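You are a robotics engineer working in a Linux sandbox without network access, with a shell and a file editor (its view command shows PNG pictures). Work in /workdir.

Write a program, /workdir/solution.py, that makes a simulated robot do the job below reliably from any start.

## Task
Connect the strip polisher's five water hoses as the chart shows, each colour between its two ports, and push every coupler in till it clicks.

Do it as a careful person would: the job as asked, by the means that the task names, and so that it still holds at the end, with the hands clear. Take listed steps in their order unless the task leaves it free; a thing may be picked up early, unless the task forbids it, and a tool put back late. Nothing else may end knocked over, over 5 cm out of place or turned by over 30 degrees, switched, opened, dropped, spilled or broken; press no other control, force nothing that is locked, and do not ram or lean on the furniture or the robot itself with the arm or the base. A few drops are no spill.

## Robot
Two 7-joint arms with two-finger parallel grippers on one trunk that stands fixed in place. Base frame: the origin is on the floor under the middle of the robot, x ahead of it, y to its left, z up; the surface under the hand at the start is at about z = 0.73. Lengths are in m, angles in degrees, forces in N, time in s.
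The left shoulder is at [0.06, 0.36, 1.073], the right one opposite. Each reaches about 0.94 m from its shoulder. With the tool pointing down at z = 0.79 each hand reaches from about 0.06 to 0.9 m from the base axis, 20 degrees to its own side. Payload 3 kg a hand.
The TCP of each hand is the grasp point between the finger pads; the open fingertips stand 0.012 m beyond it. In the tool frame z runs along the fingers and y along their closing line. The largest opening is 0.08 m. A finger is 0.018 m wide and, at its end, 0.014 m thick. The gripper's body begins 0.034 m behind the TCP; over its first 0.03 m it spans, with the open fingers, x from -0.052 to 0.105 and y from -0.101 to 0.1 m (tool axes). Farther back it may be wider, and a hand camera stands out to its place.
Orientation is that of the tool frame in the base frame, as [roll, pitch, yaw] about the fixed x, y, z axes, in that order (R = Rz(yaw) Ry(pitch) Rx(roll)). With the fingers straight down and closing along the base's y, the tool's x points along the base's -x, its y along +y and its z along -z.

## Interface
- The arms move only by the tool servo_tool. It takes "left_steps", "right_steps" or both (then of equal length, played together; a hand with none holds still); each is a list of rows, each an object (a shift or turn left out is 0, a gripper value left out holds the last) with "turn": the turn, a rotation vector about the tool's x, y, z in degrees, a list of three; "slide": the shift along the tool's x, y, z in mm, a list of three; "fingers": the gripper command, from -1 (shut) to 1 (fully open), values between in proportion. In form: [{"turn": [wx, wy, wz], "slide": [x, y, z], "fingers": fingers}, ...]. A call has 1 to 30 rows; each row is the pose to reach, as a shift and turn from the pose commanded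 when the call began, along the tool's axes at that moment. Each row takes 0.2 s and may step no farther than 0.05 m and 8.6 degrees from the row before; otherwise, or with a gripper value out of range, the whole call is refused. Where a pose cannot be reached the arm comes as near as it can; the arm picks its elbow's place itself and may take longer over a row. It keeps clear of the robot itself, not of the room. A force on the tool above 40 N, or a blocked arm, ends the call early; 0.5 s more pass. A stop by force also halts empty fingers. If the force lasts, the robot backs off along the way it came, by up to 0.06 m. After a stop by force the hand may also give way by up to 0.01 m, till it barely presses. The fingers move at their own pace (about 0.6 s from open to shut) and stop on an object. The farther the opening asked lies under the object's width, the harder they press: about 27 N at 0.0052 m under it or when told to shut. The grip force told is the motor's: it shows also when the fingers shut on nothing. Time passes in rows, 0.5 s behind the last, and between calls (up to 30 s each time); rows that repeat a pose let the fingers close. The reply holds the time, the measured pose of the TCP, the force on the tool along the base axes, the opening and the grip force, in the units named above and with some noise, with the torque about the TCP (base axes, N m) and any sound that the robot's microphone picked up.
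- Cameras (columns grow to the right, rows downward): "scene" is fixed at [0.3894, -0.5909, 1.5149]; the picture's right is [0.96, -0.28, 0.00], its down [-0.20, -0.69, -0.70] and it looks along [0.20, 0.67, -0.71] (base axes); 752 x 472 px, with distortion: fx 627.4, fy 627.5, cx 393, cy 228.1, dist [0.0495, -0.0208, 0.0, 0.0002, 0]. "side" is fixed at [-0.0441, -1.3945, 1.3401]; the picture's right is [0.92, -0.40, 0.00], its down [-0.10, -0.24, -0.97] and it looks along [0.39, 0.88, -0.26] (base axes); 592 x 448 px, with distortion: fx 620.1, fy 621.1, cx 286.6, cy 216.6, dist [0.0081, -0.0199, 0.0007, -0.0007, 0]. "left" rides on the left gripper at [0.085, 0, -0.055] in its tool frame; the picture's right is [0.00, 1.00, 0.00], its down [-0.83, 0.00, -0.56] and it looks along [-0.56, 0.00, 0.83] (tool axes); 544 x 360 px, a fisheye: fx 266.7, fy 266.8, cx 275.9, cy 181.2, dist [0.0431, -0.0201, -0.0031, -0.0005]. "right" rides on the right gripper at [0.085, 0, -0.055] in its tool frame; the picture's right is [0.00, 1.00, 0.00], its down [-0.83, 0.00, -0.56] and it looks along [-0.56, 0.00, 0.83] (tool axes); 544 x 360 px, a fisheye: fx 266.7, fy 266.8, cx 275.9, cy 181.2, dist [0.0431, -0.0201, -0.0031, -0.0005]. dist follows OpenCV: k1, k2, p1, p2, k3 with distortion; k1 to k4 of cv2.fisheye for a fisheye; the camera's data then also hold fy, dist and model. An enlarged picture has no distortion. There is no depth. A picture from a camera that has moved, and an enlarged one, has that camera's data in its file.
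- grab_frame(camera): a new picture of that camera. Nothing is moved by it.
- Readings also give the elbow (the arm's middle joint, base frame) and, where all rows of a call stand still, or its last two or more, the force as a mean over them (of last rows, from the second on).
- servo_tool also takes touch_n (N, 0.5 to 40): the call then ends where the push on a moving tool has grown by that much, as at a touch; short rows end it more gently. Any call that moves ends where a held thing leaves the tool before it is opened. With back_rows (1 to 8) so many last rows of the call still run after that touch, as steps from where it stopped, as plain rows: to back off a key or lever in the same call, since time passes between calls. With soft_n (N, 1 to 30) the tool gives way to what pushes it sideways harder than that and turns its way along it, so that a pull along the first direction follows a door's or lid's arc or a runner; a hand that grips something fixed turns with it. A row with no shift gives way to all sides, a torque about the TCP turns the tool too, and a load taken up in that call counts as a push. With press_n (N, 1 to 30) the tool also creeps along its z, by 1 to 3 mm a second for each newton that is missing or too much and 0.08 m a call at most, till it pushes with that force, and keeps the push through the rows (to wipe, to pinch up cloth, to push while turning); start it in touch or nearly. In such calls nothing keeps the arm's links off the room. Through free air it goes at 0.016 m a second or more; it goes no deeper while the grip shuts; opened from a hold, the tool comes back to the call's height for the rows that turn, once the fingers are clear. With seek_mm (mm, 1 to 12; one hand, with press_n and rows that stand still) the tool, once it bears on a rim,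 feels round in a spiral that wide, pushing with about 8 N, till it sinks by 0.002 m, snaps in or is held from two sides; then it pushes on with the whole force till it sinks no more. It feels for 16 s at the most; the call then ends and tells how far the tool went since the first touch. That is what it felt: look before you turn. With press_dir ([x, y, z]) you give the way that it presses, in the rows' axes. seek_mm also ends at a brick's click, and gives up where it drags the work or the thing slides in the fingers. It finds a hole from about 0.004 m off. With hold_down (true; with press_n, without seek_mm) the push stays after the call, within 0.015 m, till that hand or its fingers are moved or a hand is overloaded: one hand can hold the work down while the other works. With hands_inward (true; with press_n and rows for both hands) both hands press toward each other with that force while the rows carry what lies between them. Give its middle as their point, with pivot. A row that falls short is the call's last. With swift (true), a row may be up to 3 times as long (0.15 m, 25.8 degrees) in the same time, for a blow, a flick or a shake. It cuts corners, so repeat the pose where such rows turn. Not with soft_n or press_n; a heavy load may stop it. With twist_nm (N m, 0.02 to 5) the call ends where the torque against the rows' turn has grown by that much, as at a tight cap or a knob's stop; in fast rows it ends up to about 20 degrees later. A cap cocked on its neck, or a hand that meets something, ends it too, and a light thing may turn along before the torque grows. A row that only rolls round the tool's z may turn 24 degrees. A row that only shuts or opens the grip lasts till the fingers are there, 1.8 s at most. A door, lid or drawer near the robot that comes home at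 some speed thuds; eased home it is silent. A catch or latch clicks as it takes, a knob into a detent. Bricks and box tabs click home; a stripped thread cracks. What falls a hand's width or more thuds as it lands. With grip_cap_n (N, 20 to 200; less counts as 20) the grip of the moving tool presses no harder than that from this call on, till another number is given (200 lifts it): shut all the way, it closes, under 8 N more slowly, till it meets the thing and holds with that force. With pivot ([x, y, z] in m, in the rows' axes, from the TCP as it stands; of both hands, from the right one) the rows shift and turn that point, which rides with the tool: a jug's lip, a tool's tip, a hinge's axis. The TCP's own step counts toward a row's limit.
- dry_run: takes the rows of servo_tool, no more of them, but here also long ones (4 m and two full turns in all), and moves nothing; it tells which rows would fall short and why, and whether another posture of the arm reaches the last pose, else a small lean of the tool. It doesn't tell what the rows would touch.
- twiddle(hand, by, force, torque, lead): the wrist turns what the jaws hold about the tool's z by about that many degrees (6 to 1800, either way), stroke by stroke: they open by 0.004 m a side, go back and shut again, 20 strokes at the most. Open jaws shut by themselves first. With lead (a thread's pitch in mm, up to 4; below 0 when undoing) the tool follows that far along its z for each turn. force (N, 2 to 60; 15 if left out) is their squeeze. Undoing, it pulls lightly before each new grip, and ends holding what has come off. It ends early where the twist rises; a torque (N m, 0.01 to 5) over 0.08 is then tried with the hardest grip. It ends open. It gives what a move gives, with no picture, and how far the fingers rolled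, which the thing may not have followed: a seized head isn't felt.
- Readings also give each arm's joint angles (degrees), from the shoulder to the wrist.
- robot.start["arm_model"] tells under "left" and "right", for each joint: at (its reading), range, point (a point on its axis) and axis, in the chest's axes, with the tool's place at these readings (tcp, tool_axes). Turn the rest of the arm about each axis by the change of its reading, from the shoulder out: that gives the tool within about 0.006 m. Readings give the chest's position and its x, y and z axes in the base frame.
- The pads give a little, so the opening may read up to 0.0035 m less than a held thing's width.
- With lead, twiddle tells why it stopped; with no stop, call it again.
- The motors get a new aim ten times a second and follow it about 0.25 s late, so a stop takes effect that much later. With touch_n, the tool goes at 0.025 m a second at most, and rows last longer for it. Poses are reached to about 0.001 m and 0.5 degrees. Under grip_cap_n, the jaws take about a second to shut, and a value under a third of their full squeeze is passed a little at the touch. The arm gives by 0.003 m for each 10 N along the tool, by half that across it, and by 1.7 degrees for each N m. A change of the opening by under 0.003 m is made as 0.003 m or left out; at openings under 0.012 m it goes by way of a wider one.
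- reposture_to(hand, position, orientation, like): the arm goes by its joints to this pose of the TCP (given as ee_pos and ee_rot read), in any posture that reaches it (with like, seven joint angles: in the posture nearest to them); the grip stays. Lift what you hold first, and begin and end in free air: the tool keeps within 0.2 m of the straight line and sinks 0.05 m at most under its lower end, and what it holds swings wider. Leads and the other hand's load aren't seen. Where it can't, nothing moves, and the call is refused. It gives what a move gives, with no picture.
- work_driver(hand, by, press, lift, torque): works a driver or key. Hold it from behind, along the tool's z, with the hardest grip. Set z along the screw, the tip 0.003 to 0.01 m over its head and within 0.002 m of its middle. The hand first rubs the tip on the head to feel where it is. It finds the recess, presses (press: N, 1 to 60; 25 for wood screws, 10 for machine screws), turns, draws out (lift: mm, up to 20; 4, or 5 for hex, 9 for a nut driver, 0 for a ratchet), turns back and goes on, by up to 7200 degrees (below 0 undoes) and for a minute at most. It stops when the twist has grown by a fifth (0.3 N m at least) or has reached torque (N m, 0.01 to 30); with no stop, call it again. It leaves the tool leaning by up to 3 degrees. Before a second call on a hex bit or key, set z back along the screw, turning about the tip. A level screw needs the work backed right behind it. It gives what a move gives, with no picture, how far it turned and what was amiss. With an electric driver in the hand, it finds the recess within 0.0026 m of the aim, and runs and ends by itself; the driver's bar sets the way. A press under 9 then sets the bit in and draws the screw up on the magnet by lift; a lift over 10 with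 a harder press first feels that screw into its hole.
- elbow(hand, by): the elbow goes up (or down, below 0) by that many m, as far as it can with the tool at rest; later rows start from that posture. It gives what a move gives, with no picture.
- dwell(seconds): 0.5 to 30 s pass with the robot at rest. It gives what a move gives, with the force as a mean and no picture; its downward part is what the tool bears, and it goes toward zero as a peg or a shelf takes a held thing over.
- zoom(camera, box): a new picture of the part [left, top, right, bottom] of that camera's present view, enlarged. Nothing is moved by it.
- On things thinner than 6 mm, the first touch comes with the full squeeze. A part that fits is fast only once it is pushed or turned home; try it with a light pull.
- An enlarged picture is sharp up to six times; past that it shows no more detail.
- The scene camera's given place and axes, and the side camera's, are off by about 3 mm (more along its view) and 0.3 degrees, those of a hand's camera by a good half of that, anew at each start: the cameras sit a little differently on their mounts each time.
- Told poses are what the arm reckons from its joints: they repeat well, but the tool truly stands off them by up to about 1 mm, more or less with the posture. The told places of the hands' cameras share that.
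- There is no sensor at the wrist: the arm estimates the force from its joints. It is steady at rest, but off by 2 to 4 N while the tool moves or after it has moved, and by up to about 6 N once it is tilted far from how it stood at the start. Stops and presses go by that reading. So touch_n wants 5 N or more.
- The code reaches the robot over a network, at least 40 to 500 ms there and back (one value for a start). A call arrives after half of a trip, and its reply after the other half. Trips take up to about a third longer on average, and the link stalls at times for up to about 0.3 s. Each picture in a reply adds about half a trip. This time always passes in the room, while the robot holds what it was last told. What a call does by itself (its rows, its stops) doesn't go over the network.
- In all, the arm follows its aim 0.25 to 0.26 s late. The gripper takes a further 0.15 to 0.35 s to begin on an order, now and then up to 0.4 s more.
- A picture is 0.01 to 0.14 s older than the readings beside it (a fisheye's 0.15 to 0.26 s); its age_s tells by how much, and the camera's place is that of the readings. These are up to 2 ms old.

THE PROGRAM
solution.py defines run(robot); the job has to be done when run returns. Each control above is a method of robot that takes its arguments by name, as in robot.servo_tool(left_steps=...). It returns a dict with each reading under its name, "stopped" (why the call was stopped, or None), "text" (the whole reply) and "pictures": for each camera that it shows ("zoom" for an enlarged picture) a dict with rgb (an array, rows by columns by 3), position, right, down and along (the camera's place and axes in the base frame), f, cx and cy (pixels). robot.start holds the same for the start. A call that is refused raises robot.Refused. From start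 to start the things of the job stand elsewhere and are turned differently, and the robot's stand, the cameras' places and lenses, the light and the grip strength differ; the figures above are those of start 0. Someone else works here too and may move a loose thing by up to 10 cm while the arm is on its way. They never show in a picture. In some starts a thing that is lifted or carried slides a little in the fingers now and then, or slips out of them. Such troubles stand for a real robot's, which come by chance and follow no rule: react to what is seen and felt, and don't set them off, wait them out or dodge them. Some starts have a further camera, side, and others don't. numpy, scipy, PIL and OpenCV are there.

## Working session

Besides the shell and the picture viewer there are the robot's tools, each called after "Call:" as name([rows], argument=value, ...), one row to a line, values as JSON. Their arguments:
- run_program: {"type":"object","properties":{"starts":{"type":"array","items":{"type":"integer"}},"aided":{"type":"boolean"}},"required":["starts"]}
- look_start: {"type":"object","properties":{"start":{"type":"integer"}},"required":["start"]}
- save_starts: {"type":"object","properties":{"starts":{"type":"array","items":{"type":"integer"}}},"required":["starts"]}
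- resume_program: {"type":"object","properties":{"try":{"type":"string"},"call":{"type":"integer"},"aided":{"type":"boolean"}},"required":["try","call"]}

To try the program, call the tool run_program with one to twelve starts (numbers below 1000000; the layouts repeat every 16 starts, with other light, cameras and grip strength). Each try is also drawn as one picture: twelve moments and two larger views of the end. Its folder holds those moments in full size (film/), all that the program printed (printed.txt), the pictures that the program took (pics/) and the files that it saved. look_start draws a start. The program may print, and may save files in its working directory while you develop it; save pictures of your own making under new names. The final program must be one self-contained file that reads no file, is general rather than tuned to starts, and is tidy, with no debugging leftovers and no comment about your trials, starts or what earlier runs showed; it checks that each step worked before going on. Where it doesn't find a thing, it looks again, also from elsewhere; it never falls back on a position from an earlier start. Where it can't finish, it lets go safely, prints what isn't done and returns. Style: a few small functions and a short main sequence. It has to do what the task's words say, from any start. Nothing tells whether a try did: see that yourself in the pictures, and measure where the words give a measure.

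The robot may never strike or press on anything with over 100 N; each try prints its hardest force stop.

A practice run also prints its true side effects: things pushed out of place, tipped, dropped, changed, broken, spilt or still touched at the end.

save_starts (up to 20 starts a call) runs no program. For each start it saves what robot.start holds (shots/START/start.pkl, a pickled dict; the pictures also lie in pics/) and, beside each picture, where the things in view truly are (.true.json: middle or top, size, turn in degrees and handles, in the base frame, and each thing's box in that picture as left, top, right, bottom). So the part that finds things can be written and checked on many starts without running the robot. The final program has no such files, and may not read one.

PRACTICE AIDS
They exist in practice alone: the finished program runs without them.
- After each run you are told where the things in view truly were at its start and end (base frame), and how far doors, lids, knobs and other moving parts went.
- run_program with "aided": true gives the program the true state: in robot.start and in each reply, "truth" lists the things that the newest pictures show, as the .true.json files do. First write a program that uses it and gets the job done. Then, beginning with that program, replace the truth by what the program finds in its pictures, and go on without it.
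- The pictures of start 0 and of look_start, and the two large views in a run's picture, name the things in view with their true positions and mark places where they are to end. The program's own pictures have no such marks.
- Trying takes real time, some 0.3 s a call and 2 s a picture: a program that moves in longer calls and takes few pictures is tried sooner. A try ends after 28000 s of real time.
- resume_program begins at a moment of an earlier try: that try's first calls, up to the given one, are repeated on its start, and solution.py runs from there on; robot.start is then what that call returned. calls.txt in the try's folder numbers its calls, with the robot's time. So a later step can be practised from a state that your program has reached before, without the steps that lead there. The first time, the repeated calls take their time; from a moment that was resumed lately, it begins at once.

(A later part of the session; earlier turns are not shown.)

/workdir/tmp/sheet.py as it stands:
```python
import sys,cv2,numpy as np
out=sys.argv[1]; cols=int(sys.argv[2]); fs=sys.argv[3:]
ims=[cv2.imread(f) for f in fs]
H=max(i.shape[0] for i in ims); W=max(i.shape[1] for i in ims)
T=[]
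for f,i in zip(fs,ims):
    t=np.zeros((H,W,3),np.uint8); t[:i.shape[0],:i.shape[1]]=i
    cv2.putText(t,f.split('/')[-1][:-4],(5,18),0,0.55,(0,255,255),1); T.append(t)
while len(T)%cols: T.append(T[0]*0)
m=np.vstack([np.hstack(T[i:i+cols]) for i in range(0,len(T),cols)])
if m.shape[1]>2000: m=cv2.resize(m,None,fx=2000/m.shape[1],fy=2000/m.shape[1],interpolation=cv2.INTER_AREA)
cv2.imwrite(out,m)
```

View /workdir/tmp/a.png

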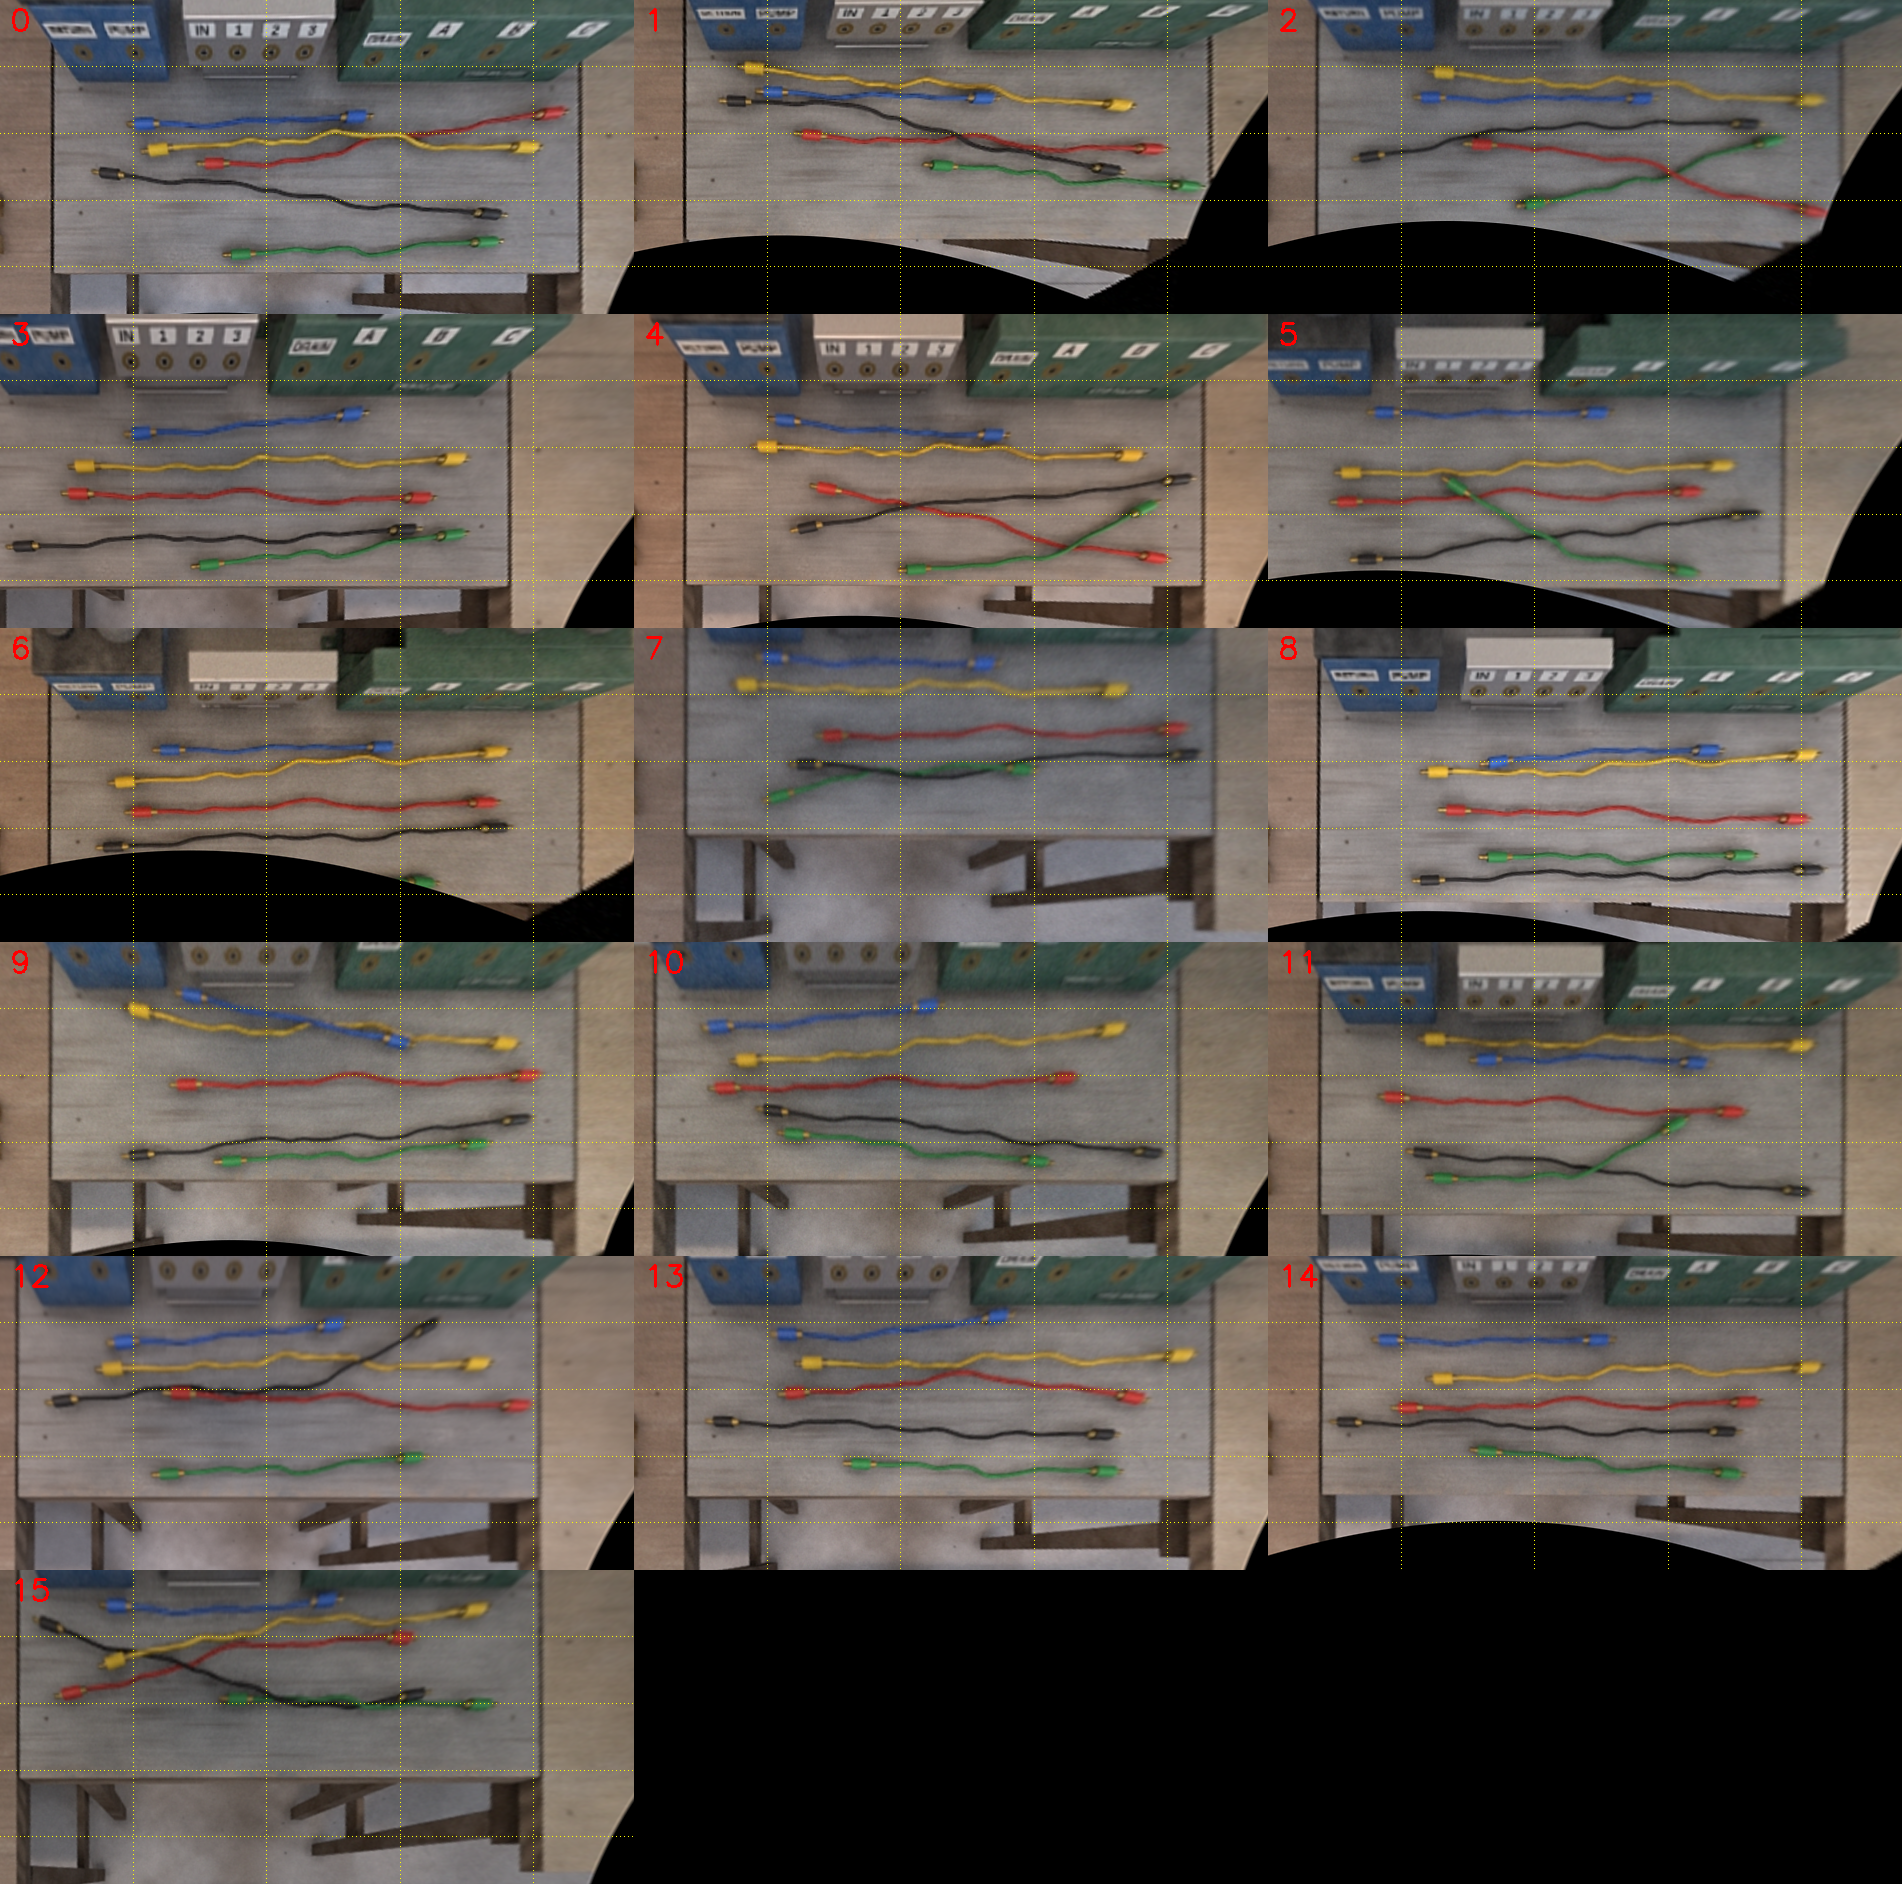

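```bash
cd /workdir; for r in runs/*; do echo $r; ls $r/pics | grep png | tr '\n' ' '; echo; done; python - <<'E'
import pickle,numpy as np
d=pickle.load(open('shots/0/start.pkl','rb'))
print(d.keys()); print(d['arm_model']['left']); print({k:v for k,v in d['pictures']['left'].items() if k!='rgb'})
E
python tmp/sheet.py tmp/b.png 4 $(ls runs/002_start0/pics/*.png | grep -v 000_ | head -16)
```

```text
runs/002_start0
000_left.png 000_right.png 000_scene.png 000_side.png 003_left.png 004_zoom.png 005_zoom.png 008_left.png 009_zoom.png 011_left.png 012_zoom.png 016_left.png 017_zoom.png 018_scene.png 019_zoom.png 022_left.png 
runs/003_start0
000_left.png 000_right.png 000_scene.png 000_side.png 002_zoom.png 005_zoom.png 010_left.png 011_zoom.png 013_zoom.png 016_zoom.png 
runs/004_start0
000_left.png 000_right.png 000_scene.png 000_side.png 006_left.png 012_zoom.png 014_zoom.png 018_left.png 019_zoom.png 020_zoom.png 038_zoom.png 039_zoom.png 042_left.png 043_scene.png 047_right.png 057_right.png 058_zoom.png 059_scene.png 
runs/005_start0
000_left.png 000_right.png 000_scene.png 000_side.png 021_left.png 022_zoom.png 036_left.png 037_zoom.png 041_left.png 048_left.png 061_left.png 062_zoom.png 072_left.png 079_left.png 092_left.png 093_zoom.png 
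runs/006_start6
000_left.png 000_right.png 000_scene.png 000_side.png 010_left.png 028_left.png 029_zoom.png 036_left.png 
dict_keys(['stopped', 'text', 't', 'left_ee_pos', 'left_ee_rot', 'left_force', 'left_moment', 'left_opening', 'left_grasp_force', 'left_joint angles', 'left_elbow', 'right_ee_pos', 'right_ee_rot', 'right_force', 'right_moment', 'right_opening', 'right_grasp_force', 'right_joint angles', 'right_elbow', 'chest position', 'chest axes', 'pictures', 'arm_model'])
{'at': [5.47, -27.15, 6.87, 145.11, 3.62, 61.91, 9.81], 'range': [[-164.0, 164.0], [-99.0, 99.0], [-164.0, 164.0], [6.0, 174.0], [-164.0, 164.0], [-33.0, 179.0], [-209.0, 119.0]], 'point': [[0.06, 0.36, 0.0], [0.06, 0.36, 0.0], [-0.0835, 0.3737, 0.2812], [-0.0119, 0.357, 0.3186], [0.3591, 0.287, 0.2104], [0.3591, 0.287, 0.2104], [0.4458, 0.2717, 0.1034]], 'axis': [[0.0, 0.0, -1.0], [0.0952, 0.9955, 0.0], [0.4542, -0.0435, -0.8898], [0.2005, 0.9782, 0.0546], [-0.869, 0.1519, 0.4708], [0.1716, 0.9852, -0.0011], [0.0002, 0.0011, 1.0]], 'slides': [False, False, False, False, False, False, False], 'tcp': [0.4458, 0.2716, 0.0034], 'tool_axes': [[-1.0, 0.0011, 0.0002], [0.0011, 1.0, -0.0011], [-0.0002, -0.0011, -1.0]]}
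{'position': array([0.3616, 0.2716, 1.1304]), 'right': array([ 2.0e-04,  1.0e+00, -2.3e-03]), 'down': array([0.8275, 0.0011, 0.5615]), 'along': array([ 0.5615, -0.002 , -0.8275]), 'f': 266.7, 'cx': 275.9, 'cy': 181.2, 'fy': 266.8, 'dist': array([ 0.0431, -0.0201, -0.0031, -0.0005]), 'model': 'fisheye', 'age_s': 0.163}
```

View /workdir/tmp/b.png

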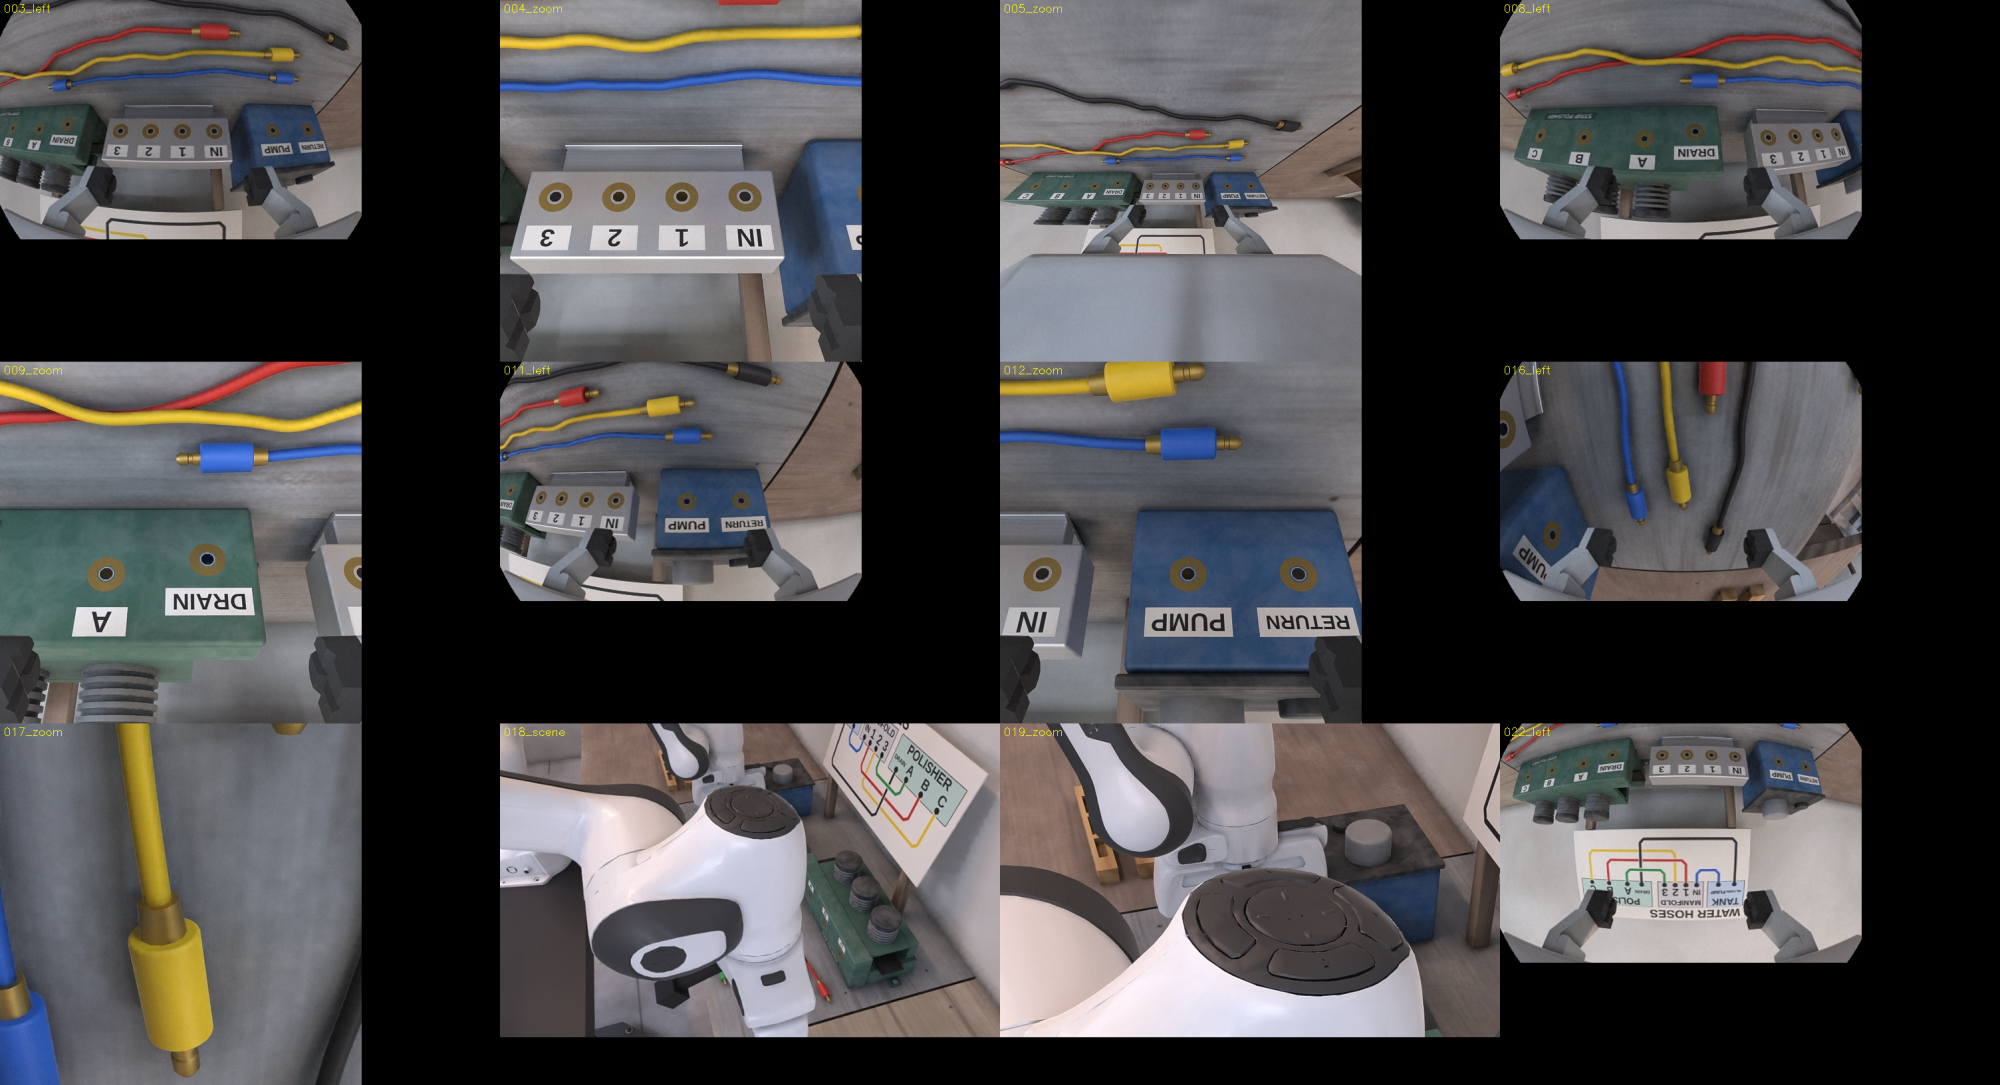

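```bash
mkdir -p /workdir/src; cd /workdir; cat > src/motion.py <<'E'
import cv2
import numpy as np
from scipy.spatial.transform import Rotation

UP = np.array([0.0, 0.0, 1.0])


def level(heading):
    return np.array([np.cos(np.radians(heading)), np.sin(np.radians(heading)), 0.0])


def wrap(angle):
    return (angle + 180) % 360 - 180


def tool_turn(heading, tilt):
    """The camera side faces the heading and the fingers lean that way by the tilt."""
    return Rotation.from_euler('ZY', [heading + 180, 180 + tilt], degrees=True)


class Arm:
    """One arm, moved by place, heading and tilt. Heading 180 is the untwisted wrist."""

    def __init__(self, robot, side):
        self.robot, self.side = robot, side
        self.out = 1 if side == 'left' else -1
        self.read(robot.start, 180)

    def read(self, reply, heading):
        self.reply = reply
        self.place = np.array(reply[self.side + '_ee_pos'])
        self.turn = Rotation.from_euler('xyz', reply[self.side + '_ee_rot'], degrees=True)
        self.force = np.array(reply[self.side + '_force'])
        self.opening = reply[self.side + '_opening']
        self.joints = np.array(reply[self.side + '_joint angles'])
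        _, across, along = self.turn.as_matrix().T
        self.heading = heading + wrap(np.degrees(np.arctan2(across[0], -across[1])) - heading)
        self.tilt = np.degrees(np.arctan2(along @ level(self.heading), -along[2]))

    def move(self, place=None, heading=None, tilt=None, opening=None, step=0.04, hold=0, **options):
        """Goes there in a straight line; tells whether it got there without a stop."""
        goal = np.r_[self.place if place is None else place,
                     self.heading if heading is None else heading,
                     self.tilt if tilt is None else tilt]
        while True:
            start = np.r_[self.place, self.heading, self.tilt]
            way = goal - start
            lean = (tool_turn(*start[3:]).inv() * self.turn).as_rotvec(degrees=True)
            count = int(max(np.linalg.norm(way[:3]) / step, (np.hypot(*way[3:]) + np.linalg.norm(lean)) / 8)) + 1
            shares = list(np.arange(1, count + 1) / count)
            shares = shares[:20] if count > 22 else shares + [1.0] * hold
            rows = []
            for share in shares:
                turn = tool_turn(*(start + share * way)[3:]) * Rotation.from_rotvec((1 - share) * lean, degrees=True)
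                rows.append({'slide': (self.turn.inv().apply(share * way[:3]) * 1000).tolist(),
                             'turn': (self.turn.inv() * turn).as_rotvec(degrees=True).tolist()})
                if opening is not None:
                    rows[-1]['fingers'] = opening / 0.04 - 1
            reply = self.robot.servo_tool(**{self.side + '_steps': rows}, **options)
            self.read(reply, start[3] + shares[-1] * way[3] * (0.5 if reply['stopped'] else 1))
            LOG(self, goal, reply)
            if reply['stopped'] or 'out of reach' in reply['text']:
                return False
            if shares[-1] == 1:
                return True

    def shift(self, x=0.0, y=0.0, z=0.0, **options):
        return self.move(self.place + [x, y, z], **options)
E
cat > src/dbg.py <<'E'
import pickle
np.set_printoptions(precision=4,suppress=True,linewidth=220)
SHOTS=[]
def LOG(a,goal,r):
    extra=[l[:150] for l in r['text'].split('\n') if not l.startswith(('left_','right_','chest','t:','stopped')) and 'joints allow' not in l]
    print('  ',a.side[0],'t',r['t'],'goal',goal[:3],goal[3:].round(0),'err',((a.place-goal[:3])*1000).round(1),round(a.heading-goal[3],1),round(a.tilt-goal[4],1),'F',a.force,'w',a.opening,'q',a.joints.round().astype(int),(r['stopped'] or '')[:50],*extra)
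def shot(robot,cam,box=None,tag=''):
    r=robot.zoom(camera=cam,box=box) if box else robot.grab_frame(camera=cam)
    SHOTS.append((tag,cam,r)); pickle.dump(SHOTS,open('log.pkl','wb')); return r
def true_couplers(r,col):
    T=r['truth']; T=T['things'] if isinstance(T,dict) else T
    hose=[t for t in T if t['name']==col+' hose']
    out=[]
    for t in T:
        if t['name']==col+' coupler':
            c=np.array(t['centre']); e=min((np.array(k) for k in hose[0]['corners']),key=lambda k:abs(np.linalg.norm(k-c)-.0225)) if hose else c
            out.append((c,np.degrees(np.arctan2(*(c-e)[1::-1])),t))
    return sorted(out,key=lambda a:-a[0][1])
E
python - <<'E'
import json,glob,pickle
for s in range(16):
    th={}
    for f in glob.glob(f'/workdir/shots/{s}/pics/*.true.json'):
        for t in json.load(open(f))['things']: th[t['name']]=t
    d=pickle.load(open(f'/workdir/shots/{s}/start.pkl','rb'))
    if s==0: print(list(th)); print(th['blue hose'])
    print(s,d['left_ee_pos'],d['left_ee_rot'],d['right_ee_pos'],d['right_ee_rot'],d['chest position'],list(d['pictures']))
E
```

```text
['blue hose', 'blue coupler', 'yellow hose', 'yellow coupler', 'red hose', 'red coupler', 'black hose', 'black coupler', 'green hose', 'green coupler']
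{'name': 'blue hose', 'centre': [0.618, 0.231, 0.734], 'corners': [[0.613, 0.366, 0.738], [0.622, 0.096, 0.738], [0.622, 0.096, 0.738], [0.613, 0.366, 0.738]], 'top_z': 0.738, 'box': [179, 170, 328, 180]}
0 [0.4458, 0.2717, 1.0765] [-179.9, 0.0, 179.9] [0.6448, -0.0986, 1.1133] [-180.0, 0.0, 180.0] [-0.0001, -0.0002, 1.073] ['scene', 'right', 'left', 'side']
1 [0.5643, 0.3847, 1.0984] [-179.9, 0.0, -179.7] [0.5639, -0.1212, 1.0779] [-179.9, 0.0, -179.8] [0.0001, -0.0001, 1.0727] ['scene', 'right', 'left', 'side']
2 [0.584, 0.333, 1.0687] [-180.0, 0.0, 180.0] [0.5512, -0.1265, 1.0804] [-180.0, 0.0, 180.0] [0.0, -0.0, 1.0731] ['scene', 'right', 'left', 'side']
3 [0.4077, 0.3358, 1.0691] [180.0, 0.0, -179.9] [0.5632, 0.0038, 1.1467] [-180.0, 0.0, -180.0] [-0.0003, -0.0, 1.073] ['scene', 'right', 'left', 'side']
4 [0.4624, 0.2696, 1.0769] [-180.0, 0.0, 179.9] [0.5518, -0.1022, 1.1152] [-180.0, 0.0, 180.0] [0.0, -0.0, 1.0728] ['scene', 'right', 'left', 'side']
5 [0.5354, 0.4293, 1.1364] [-180.0, 0.0, 179.9] [0.4851, 0.0031, 1.1044] [179.9, 0.1, -179.9] [-0.0001, -0.0001, 1.073] ['scene', 'right', 'left', 'side']
6 [0.5871, 0.314, 1.1351] [-179.9, 0.1, 180.0] [0.6368, -0.1075, 1.1569] [180.0, 0.0, -180.0] [-0.0002, 0.0, 1.0731] ['scene', 'right', 'left', 'side']
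7 [0.4467, 0.2958, 1.1503] [-179.9, 0.1, 179.9] [0.5146, -0.1299, 1.1152] [-179.9, 0.0, -179.9] [0.0001, 0.0001, 1.0731] ['scene', 'right', 'left', 'side']
8 [0.4978, 0.3644, 1.1383] [180.0, 0.0, -180.0] [0.6724, -0.1886, 1.0609] [180.0, 0.0, -180.0] [0.0001, 0.0, 1.0731] ['scene', 'right', 'left', 'side']
9 [0.4664, 0.253, 1.067] [180.0, 0.0, -179.9] [0.6184, -0.1608, 1.1566] [-180.0, 0.0, 180.0] [-0.0, -0.0, 1.0729] ['scene', 'right', 'left', 'side']
10 [0.423, 0.2958, 1.0722] [180.0, 0.0, -180.0] [0.5087, -0.1196, 1.1656] [180.0, 0.0, -180.0] [0.0001, 0.0, 1.0727] ['scene', 'right', 'left', 'side']
11 [0.4523, 0.3137, 1.1508] [179.9, -0.1, 179.9] [0.5564, -0.148, 1.0747] [180.0, 0.0, -180.0] [0.0001, 0.0001, 1.0729] ['scene', 'right', 'left', 'side']
12 [0.4078, 0.3198, 1.0827] [-180.0, 0.0, -180.0] [0.5696, -0.1336, 1.1613] [180.0, 0.0, 180.0] [0.0001, 0.0001, 1.0731] ['scene', 'right', 'left', 'side']
13 [0.444, 0.2968, 1.0992] [180.0, 0.1, -180.0] [0.5762, -0.1302, 1.0701] [180.0, 0.0, -179.9] [0.0001, -0.0, 1.0731] ['scene', 'right', 'left', 'side']
14 [0.5223, 0.2622, 1.135] [-180.0, 0.0, -180.0] [0.6091, -0.1219, 1.1596] [-180.0, 0.0, 180.0] [0.0002, 0.0001, 1.073] ['scene', 'right', 'left', 'side']
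15 [0.4344, 0.3526, 1.1128] [-180.0, 0.0, -180.0] [0.6817, -0.1447, 1.1621] [-180.0, 0.0, 180.0] [-0.0, 0.0001, 1.0731] ['scene', 'right', 'left', 'side']
```

```bash
cd /workdir; cat > src/exp1.py <<'E'
def run(robot):
    L,R=Arm(robot,'left'),Arm(robot,'right')
    B=true_couplers(robot.start,'blue')
    L.move([.45,.33,1.0],180,-50,opening=0.08); R.move([.45,-.08,1.0],180,-50)
    shot(robot,'left',tag='chart'); shot(robot,'right',tag='chart')
    L.move([.53,.34,.87],180,-15); R.move([.53,-.04,.87],180,-15)
    shot(robot,'left',[120,20,430,300],tag='ports'); shot(robot,'right',[120,20,430,300],tag='ports')
    L.move([.58,.34,.93],180,12); R.move([.58,-.04,.93],180,12)
    shot(robot,'left',tag='survey'); shot(robot,'right',tag='survey')
    R.move([.42,-.35,1.02],180,0)
    for c,h,_ in B:
        s=c-0.0025*level(h); hh=180+wrap(2*(h+90))/2; tilt=-27
        z=tool_turn(hh,tilt).apply([0,0,1]); g=s-0.017*z
        L.move(g+[-.03,0,.12],hh,tilt,opening=0.036)
        L.move(g-0.02*z,hold=1)
        shot(robot,'left',[200,170,350,320],tag='pinch0')
        L.move(g+0.006*z,touch_n=5)
        print('touch depth',(s-L.place)@z)
        L.move(L.place-0.001*z)
        L.move(opening=0,hold=3)
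        print('OPENING',L.opening)
        L.shift(x=-.02,z=.06)
        print('OPENING',L.opening)
        shot(robot,'left',[200,170,350,320],tag='pinch1')
        L.move([L.place[0]-.13,L.place[1],.81],hh-np.sign(h)*30)
        L.move([L.place[0],L.place[1],.756])
        shot(robot,'left',[200,170,350,320],tag='pinch2')
        L.move(opening=0.04,hold=2)
        L.shift(z=.08)
        L.move([.58,.25,.93],180,12)
        r=shot(robot,'left',tag='after'); B2=true_couplers(r,'blue'); print([(c,round(h)) for c,h,_ in B2])
        B[1:]=B2[1:]
E
cat src/motion.py src/dbg.py src/exp1.py > solution.py
```

```text
(no output)
```

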